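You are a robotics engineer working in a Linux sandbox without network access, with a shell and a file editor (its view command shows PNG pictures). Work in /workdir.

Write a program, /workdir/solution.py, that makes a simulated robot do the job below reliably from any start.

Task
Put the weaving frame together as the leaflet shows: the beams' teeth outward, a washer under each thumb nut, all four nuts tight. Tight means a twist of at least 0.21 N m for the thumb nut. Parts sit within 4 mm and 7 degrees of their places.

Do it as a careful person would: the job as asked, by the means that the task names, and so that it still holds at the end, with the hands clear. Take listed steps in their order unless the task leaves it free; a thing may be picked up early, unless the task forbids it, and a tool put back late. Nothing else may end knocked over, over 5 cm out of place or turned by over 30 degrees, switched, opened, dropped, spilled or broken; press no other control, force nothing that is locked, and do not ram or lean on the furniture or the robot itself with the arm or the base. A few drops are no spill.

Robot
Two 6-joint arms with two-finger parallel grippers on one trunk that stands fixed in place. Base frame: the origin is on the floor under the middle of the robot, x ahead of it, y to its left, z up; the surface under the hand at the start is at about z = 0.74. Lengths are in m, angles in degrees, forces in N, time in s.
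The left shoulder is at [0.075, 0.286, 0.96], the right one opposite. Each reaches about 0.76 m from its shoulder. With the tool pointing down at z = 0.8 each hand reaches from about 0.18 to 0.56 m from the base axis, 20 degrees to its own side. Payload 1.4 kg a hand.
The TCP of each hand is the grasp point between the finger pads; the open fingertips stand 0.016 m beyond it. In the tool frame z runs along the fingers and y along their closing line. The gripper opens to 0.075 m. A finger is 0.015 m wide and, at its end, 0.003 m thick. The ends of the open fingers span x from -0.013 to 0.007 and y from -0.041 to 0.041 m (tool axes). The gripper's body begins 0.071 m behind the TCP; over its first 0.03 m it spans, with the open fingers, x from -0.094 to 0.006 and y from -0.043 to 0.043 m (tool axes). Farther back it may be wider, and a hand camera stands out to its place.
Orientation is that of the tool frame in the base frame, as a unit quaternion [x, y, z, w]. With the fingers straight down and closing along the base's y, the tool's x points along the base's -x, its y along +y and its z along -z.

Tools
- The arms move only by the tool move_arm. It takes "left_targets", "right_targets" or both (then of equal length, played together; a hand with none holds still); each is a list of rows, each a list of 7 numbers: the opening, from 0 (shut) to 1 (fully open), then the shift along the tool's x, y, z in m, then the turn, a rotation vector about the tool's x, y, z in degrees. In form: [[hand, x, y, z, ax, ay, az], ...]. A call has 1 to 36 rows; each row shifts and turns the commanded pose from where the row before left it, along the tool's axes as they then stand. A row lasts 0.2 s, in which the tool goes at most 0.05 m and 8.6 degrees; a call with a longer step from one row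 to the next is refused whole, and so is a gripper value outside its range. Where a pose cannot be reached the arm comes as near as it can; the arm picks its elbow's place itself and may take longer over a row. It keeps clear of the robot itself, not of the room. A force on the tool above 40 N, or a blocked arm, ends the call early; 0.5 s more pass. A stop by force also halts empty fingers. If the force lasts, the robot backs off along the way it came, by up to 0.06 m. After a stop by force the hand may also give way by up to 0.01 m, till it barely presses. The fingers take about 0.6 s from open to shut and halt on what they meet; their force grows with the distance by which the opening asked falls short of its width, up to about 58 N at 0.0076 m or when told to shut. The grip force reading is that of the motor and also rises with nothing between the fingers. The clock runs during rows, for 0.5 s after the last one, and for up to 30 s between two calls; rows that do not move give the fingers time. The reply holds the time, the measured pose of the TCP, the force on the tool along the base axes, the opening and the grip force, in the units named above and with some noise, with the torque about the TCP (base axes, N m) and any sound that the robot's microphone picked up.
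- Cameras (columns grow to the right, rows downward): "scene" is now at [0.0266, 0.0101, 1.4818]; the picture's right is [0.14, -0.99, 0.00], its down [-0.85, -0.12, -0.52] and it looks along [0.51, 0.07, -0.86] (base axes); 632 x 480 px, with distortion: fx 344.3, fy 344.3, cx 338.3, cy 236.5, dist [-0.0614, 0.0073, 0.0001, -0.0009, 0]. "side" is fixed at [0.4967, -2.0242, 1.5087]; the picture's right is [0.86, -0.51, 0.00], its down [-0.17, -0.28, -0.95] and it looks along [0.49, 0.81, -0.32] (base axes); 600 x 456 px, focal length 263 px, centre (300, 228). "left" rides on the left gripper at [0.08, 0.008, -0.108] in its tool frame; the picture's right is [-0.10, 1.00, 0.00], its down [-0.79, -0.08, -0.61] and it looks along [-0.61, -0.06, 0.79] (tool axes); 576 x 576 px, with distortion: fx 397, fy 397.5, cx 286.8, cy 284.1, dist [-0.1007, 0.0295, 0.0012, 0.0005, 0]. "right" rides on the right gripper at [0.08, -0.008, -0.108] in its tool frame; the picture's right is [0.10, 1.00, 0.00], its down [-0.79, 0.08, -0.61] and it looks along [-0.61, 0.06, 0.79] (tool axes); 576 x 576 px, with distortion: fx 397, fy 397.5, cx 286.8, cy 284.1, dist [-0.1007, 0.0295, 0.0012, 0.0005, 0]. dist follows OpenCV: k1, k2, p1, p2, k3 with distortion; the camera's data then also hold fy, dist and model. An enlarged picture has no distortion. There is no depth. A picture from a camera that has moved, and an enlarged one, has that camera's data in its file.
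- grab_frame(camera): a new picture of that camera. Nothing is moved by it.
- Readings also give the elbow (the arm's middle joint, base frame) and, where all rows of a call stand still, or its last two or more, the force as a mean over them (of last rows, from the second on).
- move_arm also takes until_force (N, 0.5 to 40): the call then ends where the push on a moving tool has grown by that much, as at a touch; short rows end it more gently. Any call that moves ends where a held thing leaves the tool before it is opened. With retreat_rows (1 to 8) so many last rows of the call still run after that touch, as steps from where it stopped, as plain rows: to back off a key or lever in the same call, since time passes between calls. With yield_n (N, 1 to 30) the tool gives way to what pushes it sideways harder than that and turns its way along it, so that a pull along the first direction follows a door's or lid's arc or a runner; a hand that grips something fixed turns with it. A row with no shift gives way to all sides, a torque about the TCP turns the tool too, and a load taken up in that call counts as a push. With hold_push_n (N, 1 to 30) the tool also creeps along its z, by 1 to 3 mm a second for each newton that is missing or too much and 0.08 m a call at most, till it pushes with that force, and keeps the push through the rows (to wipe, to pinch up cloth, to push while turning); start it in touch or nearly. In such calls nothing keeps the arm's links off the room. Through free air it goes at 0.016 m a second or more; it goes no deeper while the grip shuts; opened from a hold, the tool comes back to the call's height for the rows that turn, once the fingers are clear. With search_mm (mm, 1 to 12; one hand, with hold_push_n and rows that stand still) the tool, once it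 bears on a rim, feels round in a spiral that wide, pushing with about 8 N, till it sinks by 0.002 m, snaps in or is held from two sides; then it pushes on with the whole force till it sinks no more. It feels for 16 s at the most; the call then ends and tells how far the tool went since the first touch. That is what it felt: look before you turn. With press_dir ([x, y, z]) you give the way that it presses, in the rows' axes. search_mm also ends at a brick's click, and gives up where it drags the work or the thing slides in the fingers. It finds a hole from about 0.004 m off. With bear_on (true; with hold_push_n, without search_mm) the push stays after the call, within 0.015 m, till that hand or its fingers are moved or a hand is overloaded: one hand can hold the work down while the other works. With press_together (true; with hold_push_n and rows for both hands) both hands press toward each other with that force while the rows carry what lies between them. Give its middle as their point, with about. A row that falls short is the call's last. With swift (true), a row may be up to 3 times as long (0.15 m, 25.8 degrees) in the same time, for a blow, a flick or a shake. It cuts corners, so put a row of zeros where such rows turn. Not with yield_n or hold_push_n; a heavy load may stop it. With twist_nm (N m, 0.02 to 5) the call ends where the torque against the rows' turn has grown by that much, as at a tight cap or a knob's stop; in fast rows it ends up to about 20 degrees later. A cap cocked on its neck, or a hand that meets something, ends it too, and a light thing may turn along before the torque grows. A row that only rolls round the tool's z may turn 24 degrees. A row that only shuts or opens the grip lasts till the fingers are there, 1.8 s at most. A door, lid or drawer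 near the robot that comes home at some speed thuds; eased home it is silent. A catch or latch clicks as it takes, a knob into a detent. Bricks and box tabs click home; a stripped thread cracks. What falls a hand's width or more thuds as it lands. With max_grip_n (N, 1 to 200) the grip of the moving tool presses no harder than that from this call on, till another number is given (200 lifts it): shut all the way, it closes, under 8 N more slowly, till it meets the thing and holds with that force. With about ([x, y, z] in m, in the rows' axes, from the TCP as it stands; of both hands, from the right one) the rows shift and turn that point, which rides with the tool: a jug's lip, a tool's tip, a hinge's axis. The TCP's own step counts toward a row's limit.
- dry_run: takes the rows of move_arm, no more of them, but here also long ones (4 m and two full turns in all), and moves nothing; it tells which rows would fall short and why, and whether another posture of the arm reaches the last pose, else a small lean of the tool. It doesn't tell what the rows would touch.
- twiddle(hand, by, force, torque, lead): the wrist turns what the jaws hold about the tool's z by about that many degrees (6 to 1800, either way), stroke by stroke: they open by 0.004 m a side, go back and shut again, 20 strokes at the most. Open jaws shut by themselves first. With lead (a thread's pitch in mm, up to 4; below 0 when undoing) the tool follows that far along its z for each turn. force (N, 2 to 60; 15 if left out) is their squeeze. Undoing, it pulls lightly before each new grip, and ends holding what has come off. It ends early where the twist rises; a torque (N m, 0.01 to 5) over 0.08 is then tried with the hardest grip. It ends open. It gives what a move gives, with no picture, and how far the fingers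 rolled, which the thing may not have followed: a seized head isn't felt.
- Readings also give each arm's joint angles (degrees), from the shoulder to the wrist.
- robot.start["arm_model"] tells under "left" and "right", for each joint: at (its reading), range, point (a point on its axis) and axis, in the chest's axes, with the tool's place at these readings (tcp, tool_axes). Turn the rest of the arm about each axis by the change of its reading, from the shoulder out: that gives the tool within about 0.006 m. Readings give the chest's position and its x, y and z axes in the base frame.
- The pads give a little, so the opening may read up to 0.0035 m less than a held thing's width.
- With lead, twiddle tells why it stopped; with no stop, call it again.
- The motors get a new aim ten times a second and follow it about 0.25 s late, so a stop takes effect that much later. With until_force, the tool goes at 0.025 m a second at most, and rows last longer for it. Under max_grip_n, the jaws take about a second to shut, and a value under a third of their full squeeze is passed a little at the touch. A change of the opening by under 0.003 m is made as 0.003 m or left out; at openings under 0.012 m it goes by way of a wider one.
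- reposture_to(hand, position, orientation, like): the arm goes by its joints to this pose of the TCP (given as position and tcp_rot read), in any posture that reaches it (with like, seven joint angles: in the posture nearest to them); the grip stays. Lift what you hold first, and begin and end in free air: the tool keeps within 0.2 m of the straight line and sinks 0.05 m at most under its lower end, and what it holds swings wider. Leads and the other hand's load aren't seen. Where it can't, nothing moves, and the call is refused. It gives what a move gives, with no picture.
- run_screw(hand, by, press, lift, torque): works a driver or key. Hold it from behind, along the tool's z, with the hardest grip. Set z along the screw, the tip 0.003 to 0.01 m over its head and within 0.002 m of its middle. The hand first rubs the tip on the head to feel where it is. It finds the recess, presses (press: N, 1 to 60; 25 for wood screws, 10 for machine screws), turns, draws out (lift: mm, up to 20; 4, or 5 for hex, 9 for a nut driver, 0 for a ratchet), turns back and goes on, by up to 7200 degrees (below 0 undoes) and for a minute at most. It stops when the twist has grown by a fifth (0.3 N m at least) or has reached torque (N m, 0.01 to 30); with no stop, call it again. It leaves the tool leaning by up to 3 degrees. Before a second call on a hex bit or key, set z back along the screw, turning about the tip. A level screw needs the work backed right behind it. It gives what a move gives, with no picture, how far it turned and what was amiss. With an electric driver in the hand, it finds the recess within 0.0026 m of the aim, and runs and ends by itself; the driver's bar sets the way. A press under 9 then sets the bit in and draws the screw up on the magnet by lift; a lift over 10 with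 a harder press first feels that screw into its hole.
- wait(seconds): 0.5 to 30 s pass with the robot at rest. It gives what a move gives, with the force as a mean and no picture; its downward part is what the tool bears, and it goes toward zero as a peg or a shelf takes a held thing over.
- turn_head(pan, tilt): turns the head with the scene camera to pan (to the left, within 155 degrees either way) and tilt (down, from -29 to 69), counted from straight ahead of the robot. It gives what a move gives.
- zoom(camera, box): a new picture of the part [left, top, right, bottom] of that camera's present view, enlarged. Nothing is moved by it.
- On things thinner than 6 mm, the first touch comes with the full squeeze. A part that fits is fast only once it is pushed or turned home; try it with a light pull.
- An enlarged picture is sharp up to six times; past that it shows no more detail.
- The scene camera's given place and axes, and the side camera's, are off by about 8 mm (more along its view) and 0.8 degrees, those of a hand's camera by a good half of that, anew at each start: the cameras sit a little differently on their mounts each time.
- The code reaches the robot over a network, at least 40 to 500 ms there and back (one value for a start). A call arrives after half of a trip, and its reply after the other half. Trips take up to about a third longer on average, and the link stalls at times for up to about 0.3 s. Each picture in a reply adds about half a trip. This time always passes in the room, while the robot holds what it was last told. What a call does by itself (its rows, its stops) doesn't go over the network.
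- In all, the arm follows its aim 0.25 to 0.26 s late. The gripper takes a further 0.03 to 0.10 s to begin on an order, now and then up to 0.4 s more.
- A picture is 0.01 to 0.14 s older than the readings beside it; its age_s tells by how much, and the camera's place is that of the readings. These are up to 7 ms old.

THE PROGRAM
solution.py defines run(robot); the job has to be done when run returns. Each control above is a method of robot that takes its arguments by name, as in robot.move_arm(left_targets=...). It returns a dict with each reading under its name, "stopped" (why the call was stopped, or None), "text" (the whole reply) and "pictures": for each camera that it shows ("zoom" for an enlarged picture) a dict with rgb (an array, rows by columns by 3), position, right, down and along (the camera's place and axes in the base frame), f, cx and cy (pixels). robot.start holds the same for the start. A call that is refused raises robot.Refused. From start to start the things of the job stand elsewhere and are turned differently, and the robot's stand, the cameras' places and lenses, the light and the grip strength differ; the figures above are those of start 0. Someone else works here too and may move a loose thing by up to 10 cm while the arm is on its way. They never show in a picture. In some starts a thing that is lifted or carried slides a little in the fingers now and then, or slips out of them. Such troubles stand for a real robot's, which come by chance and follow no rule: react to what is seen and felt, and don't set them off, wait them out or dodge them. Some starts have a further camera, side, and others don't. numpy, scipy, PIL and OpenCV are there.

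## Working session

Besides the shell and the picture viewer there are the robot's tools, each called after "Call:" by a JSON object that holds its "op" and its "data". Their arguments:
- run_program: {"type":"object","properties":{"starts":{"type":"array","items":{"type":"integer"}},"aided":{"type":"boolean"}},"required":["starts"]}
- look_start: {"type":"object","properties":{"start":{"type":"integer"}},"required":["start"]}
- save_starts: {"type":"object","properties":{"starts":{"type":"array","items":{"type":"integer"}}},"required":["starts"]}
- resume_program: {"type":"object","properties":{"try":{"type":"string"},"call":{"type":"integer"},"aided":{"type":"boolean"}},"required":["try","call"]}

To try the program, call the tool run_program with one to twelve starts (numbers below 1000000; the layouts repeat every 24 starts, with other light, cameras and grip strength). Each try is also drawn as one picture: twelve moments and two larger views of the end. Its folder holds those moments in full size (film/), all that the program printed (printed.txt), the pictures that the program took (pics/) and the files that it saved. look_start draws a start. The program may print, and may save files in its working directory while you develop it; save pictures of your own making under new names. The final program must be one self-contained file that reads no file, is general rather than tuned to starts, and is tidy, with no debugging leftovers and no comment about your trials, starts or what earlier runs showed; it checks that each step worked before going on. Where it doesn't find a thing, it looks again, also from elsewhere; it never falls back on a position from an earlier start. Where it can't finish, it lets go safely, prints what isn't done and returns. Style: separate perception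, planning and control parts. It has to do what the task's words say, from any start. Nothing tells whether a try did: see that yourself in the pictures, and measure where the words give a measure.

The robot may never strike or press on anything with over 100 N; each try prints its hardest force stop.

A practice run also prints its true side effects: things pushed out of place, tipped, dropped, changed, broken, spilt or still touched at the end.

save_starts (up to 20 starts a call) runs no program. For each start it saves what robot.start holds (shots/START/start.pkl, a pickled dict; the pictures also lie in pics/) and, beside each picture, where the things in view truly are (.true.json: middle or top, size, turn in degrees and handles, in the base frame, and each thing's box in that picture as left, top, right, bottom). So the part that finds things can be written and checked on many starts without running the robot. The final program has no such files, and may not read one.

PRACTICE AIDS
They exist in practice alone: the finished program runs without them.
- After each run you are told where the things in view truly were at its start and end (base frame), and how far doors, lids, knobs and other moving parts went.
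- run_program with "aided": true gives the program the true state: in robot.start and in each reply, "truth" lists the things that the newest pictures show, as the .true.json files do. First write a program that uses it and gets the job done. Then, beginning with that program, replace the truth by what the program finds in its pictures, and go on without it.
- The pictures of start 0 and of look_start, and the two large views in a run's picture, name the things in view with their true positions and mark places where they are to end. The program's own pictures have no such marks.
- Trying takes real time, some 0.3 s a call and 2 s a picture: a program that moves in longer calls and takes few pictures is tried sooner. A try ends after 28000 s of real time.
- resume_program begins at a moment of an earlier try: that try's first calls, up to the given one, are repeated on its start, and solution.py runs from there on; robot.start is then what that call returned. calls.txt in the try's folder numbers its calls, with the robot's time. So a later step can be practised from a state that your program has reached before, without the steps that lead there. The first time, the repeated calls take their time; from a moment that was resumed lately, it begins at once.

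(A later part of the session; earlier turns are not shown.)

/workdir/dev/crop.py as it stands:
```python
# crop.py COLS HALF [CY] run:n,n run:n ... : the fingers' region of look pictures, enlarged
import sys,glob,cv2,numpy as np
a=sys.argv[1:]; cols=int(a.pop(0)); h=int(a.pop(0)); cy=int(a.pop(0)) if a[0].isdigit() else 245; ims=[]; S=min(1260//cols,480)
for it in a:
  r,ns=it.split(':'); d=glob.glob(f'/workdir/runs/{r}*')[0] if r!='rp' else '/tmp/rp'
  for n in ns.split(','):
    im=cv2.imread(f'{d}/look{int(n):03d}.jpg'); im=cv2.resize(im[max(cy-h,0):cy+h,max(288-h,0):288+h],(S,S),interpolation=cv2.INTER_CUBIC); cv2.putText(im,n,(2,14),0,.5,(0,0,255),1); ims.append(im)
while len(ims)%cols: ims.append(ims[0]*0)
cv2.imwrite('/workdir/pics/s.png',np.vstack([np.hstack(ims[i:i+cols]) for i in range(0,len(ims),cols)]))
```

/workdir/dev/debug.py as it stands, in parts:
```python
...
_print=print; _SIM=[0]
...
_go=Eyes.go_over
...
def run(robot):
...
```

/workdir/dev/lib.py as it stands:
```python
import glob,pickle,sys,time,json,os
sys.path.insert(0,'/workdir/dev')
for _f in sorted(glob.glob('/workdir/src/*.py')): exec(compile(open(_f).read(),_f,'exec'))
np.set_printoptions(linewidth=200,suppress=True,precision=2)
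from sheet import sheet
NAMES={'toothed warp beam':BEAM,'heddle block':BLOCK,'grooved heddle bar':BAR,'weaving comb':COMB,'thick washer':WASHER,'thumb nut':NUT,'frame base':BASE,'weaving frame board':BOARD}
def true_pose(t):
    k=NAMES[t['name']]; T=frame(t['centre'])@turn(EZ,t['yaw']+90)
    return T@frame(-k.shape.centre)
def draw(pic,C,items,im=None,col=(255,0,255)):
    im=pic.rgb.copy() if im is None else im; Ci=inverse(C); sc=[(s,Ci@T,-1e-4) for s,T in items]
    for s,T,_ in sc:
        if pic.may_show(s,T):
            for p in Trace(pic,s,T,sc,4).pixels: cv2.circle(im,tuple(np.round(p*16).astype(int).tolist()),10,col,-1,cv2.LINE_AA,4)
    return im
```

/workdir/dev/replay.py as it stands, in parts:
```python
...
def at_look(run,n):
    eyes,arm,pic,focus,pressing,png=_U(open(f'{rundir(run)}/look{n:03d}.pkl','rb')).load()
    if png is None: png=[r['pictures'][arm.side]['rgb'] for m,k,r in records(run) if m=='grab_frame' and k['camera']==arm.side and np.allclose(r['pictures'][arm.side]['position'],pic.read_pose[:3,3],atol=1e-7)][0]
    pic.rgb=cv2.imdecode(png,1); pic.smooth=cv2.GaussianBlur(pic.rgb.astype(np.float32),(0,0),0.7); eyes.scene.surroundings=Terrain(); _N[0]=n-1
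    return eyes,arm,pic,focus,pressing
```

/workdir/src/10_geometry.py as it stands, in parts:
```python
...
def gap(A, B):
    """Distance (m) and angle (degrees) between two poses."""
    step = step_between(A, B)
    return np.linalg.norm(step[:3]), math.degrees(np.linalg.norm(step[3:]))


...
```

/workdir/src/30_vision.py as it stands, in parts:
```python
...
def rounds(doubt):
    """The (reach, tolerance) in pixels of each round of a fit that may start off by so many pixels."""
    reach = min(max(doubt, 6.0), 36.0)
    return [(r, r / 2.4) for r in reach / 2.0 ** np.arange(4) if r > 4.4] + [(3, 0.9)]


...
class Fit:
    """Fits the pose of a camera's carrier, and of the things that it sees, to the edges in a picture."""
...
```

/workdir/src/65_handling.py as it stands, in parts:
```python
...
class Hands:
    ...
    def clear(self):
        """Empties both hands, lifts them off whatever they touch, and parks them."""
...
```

```bash
cd /workdir && cat dev/R; dev/R 030_start24 125 157; dev/R 030_start25 210 236; dev/R 030_start31 205 235
```

```text
#!/bin/bash
# R RUN FROM TO: the log between two calls
awk -F'[][]' -v a=$2 -v b=$3 '$2>=a && $2<=b' /workdir/runs/$1*/log.txt | sed 's/  */ /g; s/\[ /[/g; s/ \]/]/g; s/np.float64//g; s/array//g' | cut -c1-${W:-170}
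[126] l42 0.56/307 b0.0/0 t 0.6/0.1 m 0.8 d 0.3/0.0
[129] l43 0.64/231 b0.0/0 t 0.7/0.1 m 0.78 d 0.1/0.2
[131] l44 0.63/571 b0.9/432 t 0.8/0.1 m 0.78 d 0.1/0.1 P [-0.8 -0.4 32.2] 0.5
[133] l45 0.63/595 b0.9/468 t 0.5/0.1 m 0.83 d 0.1/0.1 P [-0.9 1.2 18.6] 0.1
[135] l46 0.45/563 b0.7/434 t 1.3/0.1 m 0.84 d 0.1/0.1 P [1. 0.2 18.2] 0.3
[137] l47 0.64/571 b0.9/445 t 0.9/0.0 m 0.84 d 0.1/0.1 P [-0.5 1. 16.5] 0.1
[139] l48 0.63/574 b0.9/445 t 0.9/0.1 m 0.84 d 0.1/0.1 P [1.6 -0.3 19.1] 0.5
[141] l49 0.61/570 b0.8/447 t 0.3/0.1 m 0.89 d 0.0/0.2 P [0.6 -0.5 10.6] 0.2
[143] l50 0.59/628 b0.8/509 t 0.2/0.1 m 0.69 d 0.1/0.1 P [-0.4 -0.1 0.8] 0.2
[146] l51 0.59/693 b0.8/467 t 0.4/0.1 m 0.56 d 1.7/1.6
[146] SETBACK Looking again: the bar does not sit in its place. seat<carry<fill<work sim 254 real 317
[157] SURVEY 7s base [507.9 64.3] beam [495 334 767]; beam [496 264 767]; comb [611 -294 789]; nut [358 -114 756]; nut [485 -209 756]; nut [372 -170 756]; nut [371 -233 7
[157] MOVE right comb from [610.8 -294.2 789.] cost 6.1 lean 42 w 0.0074 to 0 t=333
[211] l50 0.64/614 b0.9/443 t 0.4/0.3 m 0.81 d 0.1/0.1 P [-2.9 -1. 37.] 1.1
[213] l51 0.63/604 b0.9/464 t 0.3/0.1 m 0.75 d 0.1/0.2 P [0.1 -0. 17.7] 0.1
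[215] l52 0.64/594 b0.9/461 t 0.2/0.1 m 0.79 d 0.1/0.1 P [1. -0.4 10.2] 0.2
[217] l53 0.60/654 b0.8/530 t 0.5/0.1 m 0.78 d 0.7/0.2 P [-0. 0.4 1.2] 0.4
[220] l54 0.59/756 b0.8/526 t 0.4/0.1 m 0.57 d 1.0/2.2
[220] SETBACK Looking again: the bar does not sit in its place. seat<carry<fill<work sim 387 real 459
[235] SURVEY 12s base [517.4 183.4] beam [507 383 767]; beam [507 453 767]; comb [617 -176 789]; nut [487 -74 756]; nut [373 -221 756]; nut [434 -15 756]; nut [482 -200 7
[235] MOVE right comb from [617.4 -175.7 789.] cost 9.3 lean 28 w 0.0074 to (([386.5, 28. , 749.]), 120, 0) t=477
[206] l81 0.64/573 b0.9/437 t 0.3/0.1 m 0.84 d 0.1/0.0 P [-0.8 -0.9 17.3] 0.3
[208] l82 0.64/564 b0.9/433 t 0.8/0.1 m 0.91 d 0.1/0.1 P [0.6 -0.1 17.] 0.2
[210] l83 0.60/581 b0.8/459 t 0.9/0.4 m 0.8 d 0.1/0.1 P [-0. 1.2 9.5] 0.4
[212] l84 0.59/645 b0.8/528 t 0.7/0.3 m 0.63 d 0.1/0.3 P [0.2 0.8 0.8] 0.5
[215] l85 0.59/717 b0.8/500 t 0.6/0.2 m 0.54 d 2.3/2.4
[215] SETBACK Looking again: the bar does not sit in its place. seat<carry<fill<work sim 361 real 537
[225] SURVEY 18s base [525.8 109.2] beam [517 309 767]; beam [517 379 767]; comb [439 -189 786]; bar [536 80 780]; nut [527 -305 756]; nut [400 -106 756]; nut [405 -276 7
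[225] SETBACK Looking again: no bar can be taken to its place. fill<work sim 372 real 564
[232] SURVEY 32s base [525.8 109.2] beam [517 309 767]; beam [517 379 767]; comb [439 -189 786]; nut [400 -106 756]; nut [527 -305 756]; nut [405 -276 756]; nut [377 -213
[232] MOVE left comb from [439.1 -189.2 786.] cost 6.6 lean 48 w 0.0074 to 0 t=596
[235] l86 0.58/676 b0.0/0 t 2.4/0.4 m 0.96 d 0.6/0.0
```

```bash
cd /workdir && python3 dev/why.py 2 030_start24:51:0:0:576 030_start31:85:0:0:576 030_start24:51:170:130:260 030_start31:85:170:130:260
```

```text
030_start24:51:0:0:576 0.56 outline misfit -0.07 mm 134 134 134
030_start31:85:0:0:576 0.54 outline misfit -0.13 mm 131 131 131
030_start24:51:170:130:260 0.56 outline misfit -0.07 mm 134 134 134
030_start31:85:170:130:260 0.54 outline misfit -0.13 mm 131 131 131
```

View /workdir/pics/s.png

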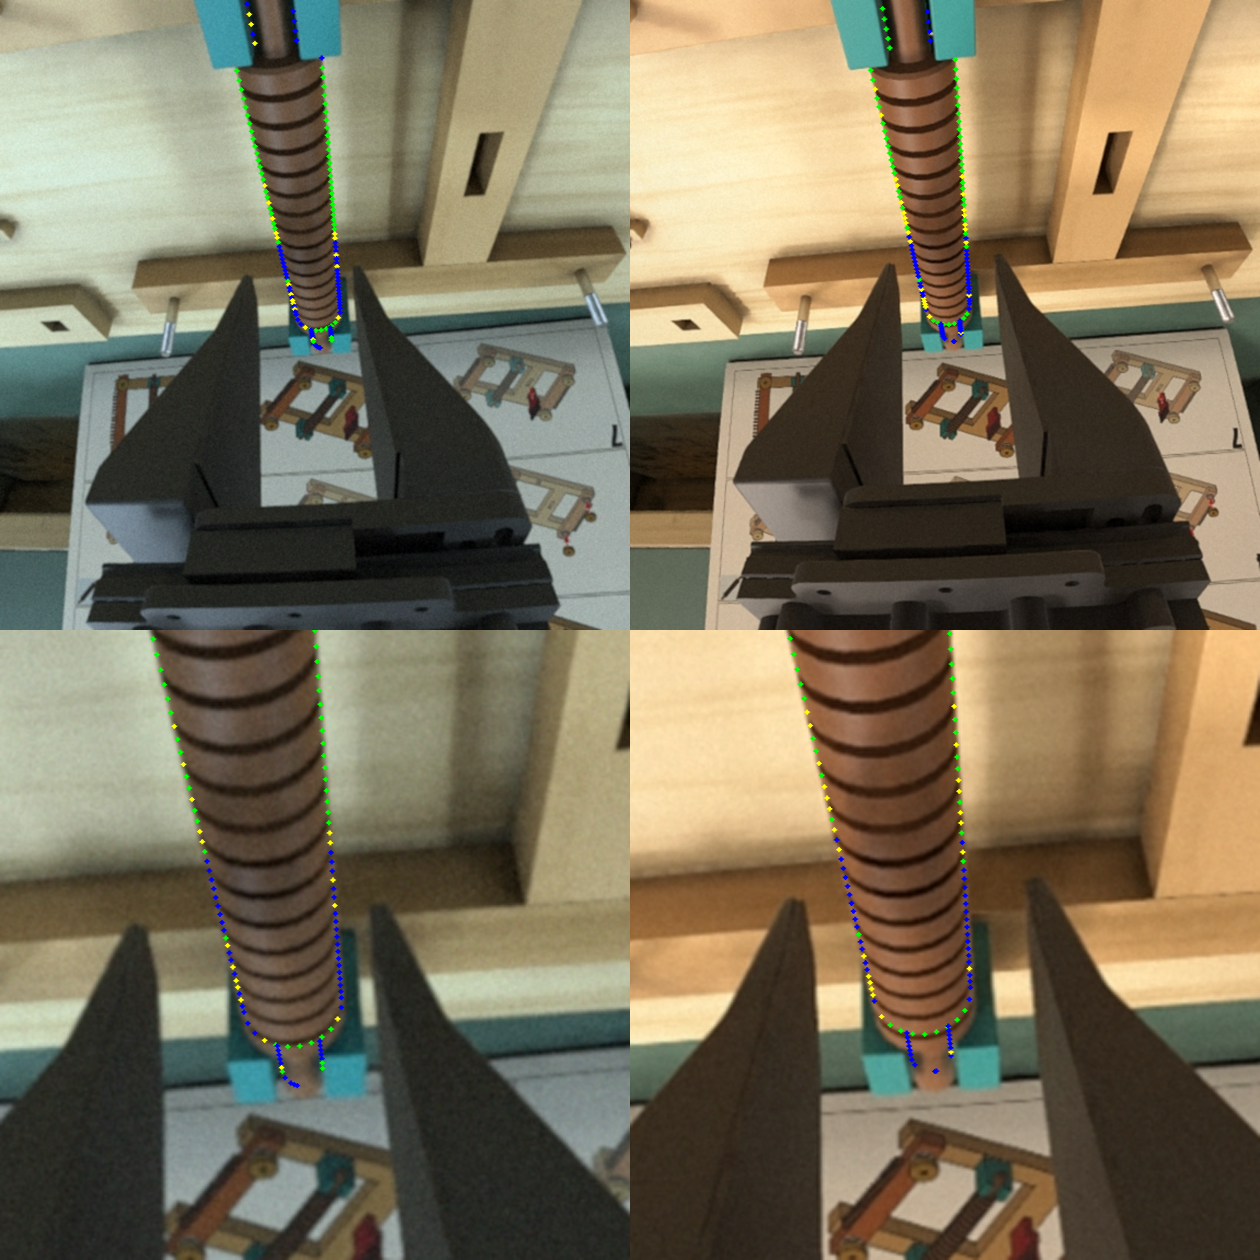

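```bash
cd /workdir && dev/R 030_start25 0 90 | cut -c1-120; dev/R 030_start25 115 130; dev/R 030_start31 52 117;
```

```text
[18] SURVEY 15s base [517.4 183.3] beam [507 383 767]; beam [507 453 767]; comb [617 -176 789]; bar [469 599 760]; block
[28] l1 0.39/881 b0.3/221 t 0.0/0.0 
[28] SETBACK Looking again: the base is not where it was. go_over<calibrate<look_over<work sim 48 real 52
[42] SURVEY 13s base [517.4 183.3] beam [507 383 767]; beam [507 453 767]; comb [617 -176 789]; bar [469 599 760]; block
[52] l2 0.35/889 b0.4/228 t 0.0/0.0 
[52] SETBACK Looking again: the base is not where it was. go_over<calibrate<look_over<work sim 86 real 93
[66] SURVEY 13s base [517.4 183.3] beam [507 383 767]; beam [507 453 767]; comb [617 -176 789]; bar [469 599 760]; block
[76] l3 0.48/865 b0.5/218 t 17.2/4.8 
[76] l4 0.61/995 b0.8/355 t 5.3/0.7 
[76] l5 0.60/816 b0.7/12 t 2.3/0.5 
[76] l6 0.63/770 b0.8/111 t 0.9/0.2 
[76] l7 0.64/1021 b0.9/280 t 0.8/0.2 
[87] r8 0.61/942 b0.9/345 t 16.9/2.3 
[87] r9 0.66/1065 b0.8/456 t 1.8/0.3 
[87] r10 0.61/625 b0.8/97 t 2.6/0.3 
[87] r11 0.61/739 b0.8/325 t 1.6/0.5 
[87] r12 0.62/881 b0.9/400 t 1.1/0.3 
[87] MOVE left block from [390.1 -141.5 772.] cost 2.9 lean 24 w 0.03 to 0 t=167
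[115] l23 0.63/594 b1.0/364 t 1.6/0.1 m 0.81 d 0.3/0.7
[115] SLIDE right block [647.2 -254.6 752.6] by [-90. 0. 0.] lean 43
[120] r24 0.32/482 b0.0/0 t 2.2/0.3 m 0.62 d 1.4/0.3
[120] True FOUND AGAIN 1/0 False 0s
[128] r25 0.32/657 b0.0/0 t 2.0/0.2 
[128] False FOUND AGAIN 0/0 False 4s
[128] SETBACK Looking again: the block has not come along. slide<carry<fill<work sim 245 real 274
[52] r17 0.58/797 b0.7/195 t 0.4/0.2 m 0.73 d 0.9/0.1
[52] MOVE right block from [396.2 -39.9 759.] cost 9.6 lean 35 w 0.03 to 0 t=137
[54] r18 0.58/396 b0.7/120 t 1.8/0.2 m 0.91 d 0.1/0.2
[57] r19 0.60/412 b0.7/130 t 1.2/0.0 m 0.93 d 0.1/0.1
[63] r20 0.62/445 b0.8/136 t 0.5/0.1 m 0.83 d 0.0/0.1
[66] r21 0.65/291 b0.7/129 t 0.3/0.1 m 0.98 d 0.4/0.8
[68] r22 0.64/618 b0.8/507 t 2.0/0.2 m 0.87 d 0.2/0.3 P [-2.1 0.9 32.9] 0.6
[70] r23 0.65/504 b1.0/503 t 1.5/0.1 m 0.9 d 0.1/0.1 P [-0.3 1.3 13.] 0.4
[72] r24 0.64/499 b1.0/497 t 0.1/0.1 m 0.91 d 0.1/0.0 P [-0.3 0.9 12.8] 0.4
[74] r25 0.62/491 b1.0/488 t 0.6/0.1 m 0.88 d 0.2/0.1 P [1.2 -0.8 15.7] 0.3
[76] r26 0.65/500 b1.0/497 t 0.2/0.0 m 0.92 d 0.1/0.1 P [0.1 -0.6 14.6] 0.3
[78] r27 0.57/494 b0.8/493 t 0.5/0.4 m 0.93 d 0.0/0.1 P [0.3 -0. 10.] 0.5
[80] r28 0.64/498 b1.0/495 t 1.4/0.1 m 0.92 d 0.1/0.1 P [0.4 -0. 14.7] 0.1
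[82] r29 0.56/495 b0.8/495 t 1.7/0.1 m 0.95 d 0.0/0.0 P [0.4 0.3 10.6] 0.2
[84] r30 0.65/501 b1.0/498 t 0.7/0.1 m 0.91 d 0.1/0.1 P [-0. -0.4 14.1] 0.1
[86] r31 0.57/496 b0.8/495 t 1.1/0.2 m 0.99 d 0.0/0.1 P [0.5 0.3 10.9] 0.2
[88] r32 0.65/501 b1.0/497 t 0.3/0.0 m 0.92 d 0.1/0.0 P [-0. -0.5 14.7] 0.2
[90] r33 0.65/499 b1.0/496 t 0.2/0.0 m 0.88 d 0.0/0.0 P [0.4 -0.2 15.4] 0.2
[92] r34 0.53/497 b0.7/496 t 0.6/0.1 m 0.95 d 0.0/0.0 P [1.6 0.1 10.3] 0.2
[94] r35 0.65/498 b1.0/495 t 0.5/0.0 m 0.91 d 0.1/0.1 P [0.8 -0.3 13.9] 0.1
[96] r36 0.66/508 b1.0/505 t 0.2/0.0 m 0.89 d 0.0/0.1 P [-0.9 -0. 14.5] 0.2
[98] r37 0.61/495 b0.9/495 t 0.4/0.1 m 0.95 d 0.0/0.1 P [0.5 0.3 10.6] 0.3
[100] r38 0.64/505 b1.0/502 t 0.7/0.1 m 0.9 d 0.1/0.0 P [0.4 1.1 16.6] 0.2
[102] r39 0.54/503 b0.7/503 t 0.7/0.2 m 0.96 d 0.0/0.1 P [1. 1. 11.4] 0.3
[104] r40 0.66/512 b1.0/508 t 0.9/0.0 m 0.88 d 0.1/0.1 P [-1.2 -0.4 14.8] 0.1
[106] r41 0.61/478 b0.9/475 t 0.9/0.1 m 0.92 d 0.1/0.2 P [0.5 0.3 17.5] 0.3
[108] r42 0.65/498 b1.0/494 t 0.3/0.1 m 0.85 d 0.1/0.1 P [-1.4 -2.1 14.] 0.1
[110] r43 0.63/493 b1.0/489 t 0.0/0.1 m 0.91 d 0.0/0.0 P [0. -0.6 16.8] 0.2
[112] r44 0.61/490 b0.9/490 t 0.8/0.2 m 0.81 d 0.1/0.0 P [1. 0. 7.7] 0.4
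[114] r45 0.64/462 b1.0/462 t 0.7/0.2 m 0.72 d 0.0/0.0 P [1.2 -0.4 0.2] 0.5
[117] r46 0.59/585 b0.9/444 t 0.9/0.1 m 0.9 d 0.5/0.7
[117] MOVE right comb from [623.7 -251. 789.] cost 4.4 lean 28 w 0.0074 to (([439., -191., 749.]), 90, 0) t=294
```

```bash
cd /workdir && dev/R 030_start31 232 377 | cut -c1-110
```

```text
[232] SURVEY 32s base [525.8 109.2] beam [517 309 767]; beam [517 379 767]; comb [439 -189 786]; nut [400 -106
[232] MOVE left comb from [439.1 -189.2 786.] cost 6.6 lean 48 w 0.0074 to 0 t=596
[235] l86 0.58/676 b0.0/0 t 2.4/0.4 m 0.96 d 0.6/0.0
[237] l87 0.55/780 b0.0/0 t 2.6/0.2 m 0.82 d 0.3/0.1
[240] l88 0.49/745 b0.0/0 t 1.3/0.1 m 0.7 d 0.6/0.2
[243] l89 0.58/497 b0.0/0 t 0.7/0.1 m 0.84 d 0.5/1.4
[245] l90 0.48/593 b0.6/455 t 1.0/0.1 m 0.68 d 0.1/0.2 P [-0.6 -2.2 31.] 0.7
[247] l91 0.52/544 b0.8/462 t 1.1/0.1 m 0.54 d 0.0/0.1 P [0.1 -1. 14.7] 0.5
[249] l92 0.50/546 b0.8/444 t 0.3/0.1 m 0.59 d 0.1/0.0 P [0.1 1.1 14.9] 0.3
[251] l93 0.51/545 b0.7/459 t 0.5/0.1 m 0.6 d 0.0/0.0 P [1.2 -0.7 15.8] 0.4
[253] l94 0.50/551 b0.8/451 t 0.6/0.0 m 0.62 d 0.1/0.1 P [-0.9 0.1 14.7] 0.3
[255] l95 0.51/544 b0.8/461 t 0.9/0.1 m 0.55 d 0.1/0.1 P [-0.3 -1.3 12.7] 0.4
[257] l96 0.51/558 b0.7/465 t 0.5/0.1 m 0.61 d 0.0/0.0 P [-0.3 -0.8 16.6] 0.2
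[259] l97 0.49/532 b0.7/447 t 1.0/0.2 m 0.59 d 0.0/0.1 P [0.1 -0.7 12.7] 0.3
[261] l98 0.51/557 b0.8/459 t 0.2/0.1 m 0.62 d 0.1/0.1 P [-0.5 -0.2 17.7] 0.1
[263] l99 0.51/533 b0.8/445 t 1.5/0.1 m 0.59 d 0.0/0.0 P [0. -0.4 12.9] 0.3
[265] l100 0.51/551 b0.8/456 t 0.3/0.0 m 0.63 d 0.1/0.1 P [0.1 0.1 15.6] 0.1
[267] l101 0.54/508 b0.8/432 t 1.1/0.1 m 0.63 d 0.0/0.0 P [3.9 -0.8 13.2] 0.7
[269] l102 0.52/545 b0.8/448 t 0.8/0.0 m 0.62 d 0.0/0.0 P [-0.5 0.3 15.] 0.1
[271] l103 0.52/536 b0.8/460 t 0.9/0.1 m 0.59 d 0.0/0.0 P [2.4 -1.3 13.1] 0.7
[273] l104 0.50/556 b0.7/462 t 0.5/0.0 m 0.63 d 0.0/0.1 P [0.7 0.3 16.8] 0.2
[275] l105 0.52/553 b0.8/451 t 0.5/0.1 m 0.6 d 0.0/0.0 P [0.1 1.1 16.] 0.1
[277] l106 0.53/528 b0.8/449 t 1.1/0.1 m 0.62 d 0.0/0.0 P [2.7 -0.4 13.2] 0.6
[279] l107 0.52/552 b0.8/467 t 0.5/0.1 m 0.62 d 0.0/0.0 P [1.2 -1.3 16.6] 0.1
[281] l108 0.51/551 b0.7/463 t 0.6/0.1 m 0.61 d 0.0/0.0 P [0.2 -0.9 16.2] 0.2
[283] l109 0.53/529 b0.8/453 t 1.8/0.2 m 0.62 d 0.0/0.0 P [3.5 -1. 13.1] 0.9
[285] l110 0.53/549 b0.8/458 t 0.7/0.1 m 0.62 d 0.1/0.1 P [0.9 -0.2 16.4] 0.1
[287] l111 0.52/527 b0.8/446 t 1.0/0.1 m 0.61 d 0.0/0.1 P [2.9 -0.5 13.1] 0.8
[289] l112 0.52/554 b0.8/451 t 0.2/0.0 m 0.62 d 0.0/0.0 P [-0.4 0.6 15.5] 0.1
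[291] l113 0.50/561 b0.7/466 t 0.6/0.1 m 0.59 d 0.1/0.1 P [-0.7 0. 11.9] 0.1
[293] l114 0.52/563 b0.8/456 t 0.3/0.0 m 0.65 d 0.0/0.0 P [-1.6 0.7 16.9] 0.2
[295] l115 0.51/561 b0.8/459 t 0.4/0.1 m 0.65 d 0.0/0.1 P [-0.6 0.3 17.] 0.2
[297] l116 0.56/498 b0.8/414 t 1.0/0.0 m 0.65 d 0.1/0.1 P [4.1 0.5 13.1] 0.9
[299] l117 0.53/552 b0.8/455 t 0.6/0.0 m 0.65 d 0.0/0.0 P [0.6 -0. 16.] 0.1
[301] l118 0.52/555 b0.8/465 t 0.2/0.0 m 0.63 d 0.0/0.1 P [0.8 -0.8 16.5] 0.1
[303] l119 0.50/533 b0.7/456 t 1.0/0.2 m 0.58 d 0.0/0.1 P [3.6 -1.4 12.8] 1.1
[303] SETBACK Looking again: the comb does not go on. enter<seat<carry<fill<work sim 500 real 797
[317] SURVEY 9s base [526. 109.2] beam [517 309 767]; beam [517 379 767]; comb [390 28 787]; nut [400 -106 756
[327] l120 0.61/814 b0.9/283 t 15.1/3.2 
[327] l121 0.56/923 b0.8/556 t 4.3/0.6 
[327] l122 0.60/925 b0.9/66 t 1.4/0.3 
[327] l123 0.56/664 b0.9/125 t 0.5/0.1 
[327] l124 0.60/1083 b0.8/397 t 1.1/0.2 
[338] r125 0.64/728 b0.9/321 t 18.8/2.0 
[338] r126 0.58/1245 b0.8/533 t 2.6/0.2 
[338] r127 0.64/577 b0.9/70 t 1.8/0.3 
[338] r128 0.62/812 b0.7/209 t 1.4/0.2 
[338] r129 0.64/718 b0.9/336 t 0.7/0.1 
[338] MOVE left comb from [390.2 27. 787.2] cost 0.3 lean 0 w 0.051000000000000004 to 0 t=893
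[342] l130 0.54/910 b0.7/388 t 3.6/1.0 m 0.62 d 1.2/0.2
[344] l131 0.51/787 b0.7/345 t 1.7/0.2 m 0.63 d 0.1/0.0
[351] l132 0.45/724 b0.7/275 t 1.0/0.1 m 0.54 d 0.1/0.3
[354] l133 0.55/522 b0.7/281 t 0.7/0.2 m 0.77 d 1.8/0.4
[356] l134 0.48/919 b0.6/678 t 1.6/0.1 m 0.86 d 0.5/0.6 P [-3.2 -1.5 33.3] 1.2
[358] l135 0.44/844 b0.6/670 t 0.9/0.1 m 0.78 d 0.3/0.3 P [0.1 0.7 18.5] 0.6
[360] l136 0.39/787 b0.5/659 t 0.8/0.1 m 0.75 d 0.1/0.1 P [0.4 0.1 9.] 0.4
[362] l137 0.41/749 b0.5/655 t 0.8/0.1 m 0.75 d 0.1/0.1 P [0.4 -0.1 1.8] 0.3
[365] l138 0.49/1049 b0.6/610 t 0.4/0.1 m 0.74 d 1.2/1.0
[376] SURVEY 74s base [526. 109.2] beam [517 309 767]; beam [517 379 767]; nut [400 -106 756]; nut [527 -305 7
[377] PRINT The weaving frame is put together. sim 691 real 1064
```

```bash
cd /workdir && python3 dev/crop.py 3 60 170 030_start31:95,99,101,112,113,119; cp pics/s.png pics/a.png;  python3 dev/crop.py 3 288 288 030_start31:113,31,44; python3 -c "
import cv2,numpy as np
cv2.imwrite('pics/s.png',np.vstack([cv2.imread('pics/a.png'),cv2.imread('pics/s.png')]))"
```

```text
(no output)
```

View /workdir/pics/s.png

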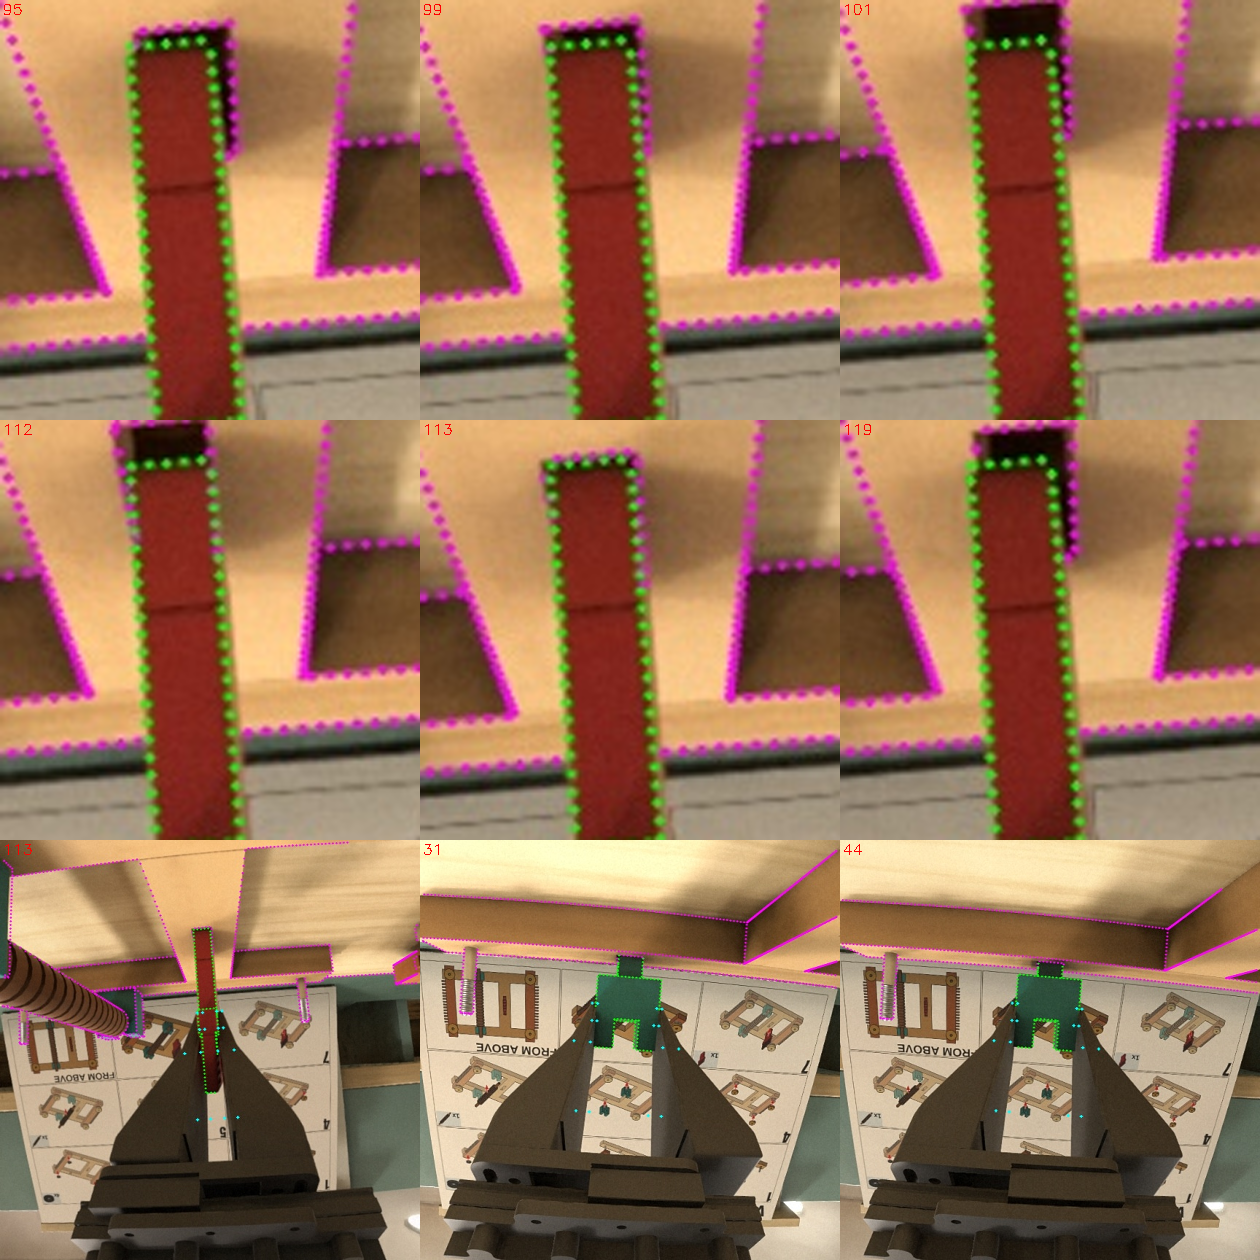

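```bash
cd /workdir && python3 dev/crop.py 3 288 288 030_start25:1,2,3,4,24,25
```

```text
(no output)
```

View /workdir/pics/s.png

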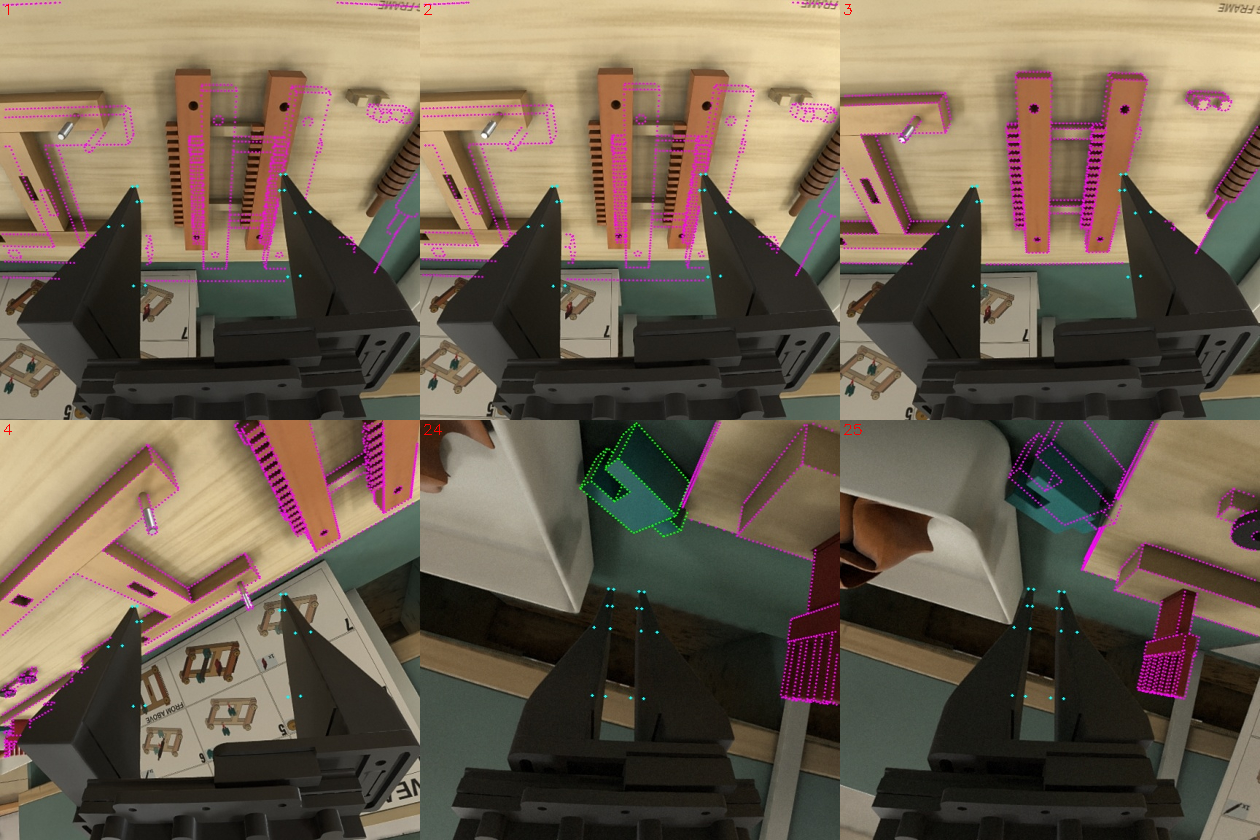

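```bash
cd /workdir && cat > /tmp/v.py <<'E'
exec(open('/workdir/dev/replay.py').read())
run0=Fit.run; got=[]
def rr(self,s):
    x=run0(self,s)
    if len(self.things)>1: got.append(self)
    return x
Fit.run=rr
for r,n in (('030_start25',1),('030_start25',2),('030_start25',3),('030_start25',8),('030_start24',1),('030_start24',6),('030_start27',1),('030_start27',6),('030_start31',1),('030_start31',6),('029_start1',1),('029_start3',1),('029_start7',1),('029_start0',1)):
    e,arm,pic,f,p=at_look(r,n); got.clear(); t0=time.time()
    try: _go(e,arm,pic,f,p)
    except Setback: pass
    fits=list(got); o=['%.2f'%f.viewer.support for f in fits]; t1=time.time()
    import copy
    for sched in (rounds(14),rounds(28),rounds(36)):
        fit=copy.copy(max(fits,key=lambda f:f.viewer.support)); fit.viewer=copy.copy(fit.viewer); fit.things=[copy.copy(t) for t in fit.things]; o.append('|')
        for k in range(3):
            a=fit.viewer.pose; fit.run(sched); o.append('%.2f(%.1f)'%(fit.viewer.support,gap(a,fit.viewer.pose)[0]*1000))
    _print(r,n,*o,'%.1fs %.1fs'%(t1-t0,time.time()-t1))
E
python3 /tmp/v.py
```

```text
030_start25 1 0.12 0.39 0.32 0.27 | 0.46(1.9) 0.59(1.0) 0.59(0.0) | 0.59(2.9) 0.59(0.0) 0.58(0.0) | 0.59(2.8) 0.60(0.1) 0.61(0.0) 0.7s 0.7s
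030_start25 2 0.10 0.33 0.35 0.24 | 0.37(1.4) 0.50(2.9) 0.63(0.8) | 0.62(4.8) 0.63(0.0) 0.62(0.0) | 0.63(4.8) 0.63(0.0) 0.63(0.0) 0.7s 0.7s
030_start25 3 0.12 0.32 0.48 0.31 | 0.62(0.8) 0.63(0.0) 0.63(0.0) | 0.62(0.8) 0.63(0.0) 0.62(0.0) | 0.62(0.8) 0.62(0.0) 0.62(0.0) 0.7s 0.7s
030_start25 8 0.10 0.61 0.38 0.61 | 0.61(0.0) 0.60(0.0) 0.61(0.0) | 0.61(0.0) 0.60(0.0) 0.61(0.0) | 0.60(0.0) 0.61(0.0) 0.60(0.0) 0.9s 1.0s
030_start24 1 0.26 0.28 0.49 0.25 | 0.57(0.7) 0.57(0.0) 0.57(0.0) | 0.56(0.6) 0.56(0.0) 0.56(0.0) | 0.56(0.7) 0.56(0.0) 0.56(0.0) 0.7s 0.7s
030_start24 6 0.60 0.62 0.59 0.27 | 0.63(0.0) 0.62(0.0) 0.62(0.0) | 0.62(0.0) 0.62(0.0) 0.62(0.0) | 0.62(0.0) 0.62(0.0) 0.62(0.0) 1.0s 1.2s
030_start27 1 0.13 0.62 0.41 0.27 | 0.62(0.0) 0.62(0.0) 0.62(0.0) | 0.62(0.0) 0.62(0.0) 0.62(0.0) | 0.62(0.0) 0.62(0.0) 0.62(0.0) 0.8s 0.8s
030_start27 6 0.12 0.66 0.17 0.66 | 0.66(0.0) 0.66(0.0) 0.66(0.0) | 0.66(0.0) 0.66(0.0) 0.66(0.0) | 0.66(0.0) 0.66(0.0) 0.66(0.0) 0.9s 1.0s
030_start31 1 0.59 0.26 0.55 0.23 | 0.59(0.1) 0.60(0.0) 0.60(0.0) | 0.60(0.0) 0.59(0.0) 0.59(0.0) | 0.59(0.0) 0.59(0.0) 0.59(0.0) 0.8s 0.7s
030_start31 6 0.29 0.64 0.18 0.64 | 0.64(0.0) 0.64(0.0) 0.64(0.0) | 0.64(0.0) 0.64(0.0) 0.64(0.0) | 0.64(0.0) 0.64(0.0) 0.64(0.0) 0.8s 0.9s
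029_start1 1 0.07 0.58 0.39 0.30 | 0.58(0.0) 0.58(0.0) 0.60(0.0) | 0.60(0.1) 0.60(0.0) 0.60(0.0) | 0.60(0.1) 0.60(0.0) 0.60(0.0) 0.8s 0.8s
029_start3 1 0.13 0.63 0.44 0.42 | 0.64(0.0) 0.64(0.0) 0.64(0.0) | 0.64(0.0) 0.64(0.0) 0.64(0.0) | 0.65(0.0) 0.64(0.0) 0.64(0.0) 0.8s 0.8s
029_start7 1 0.60 0.60 0.24 0.60 | 0.61(0.0) 0.61(0.0) 0.61(0.0) | 0.61(0.0) 0.61(0.0) 0.61(0.0) | 0.61(0.0) 0.60(0.0) 0.60(0.0) 0.8s 0.8s
029_start0 1 0.61 0.64 0.24 0.41 | 0.63(0.1) 0.64(0.0) 0.64(0.0) | 0.63(0.0) 0.63(0.0) 0.63(0.0) | 0.63(0.0) 0.64(0.0) 0.63(0.0) 0.7s 0.7s
```

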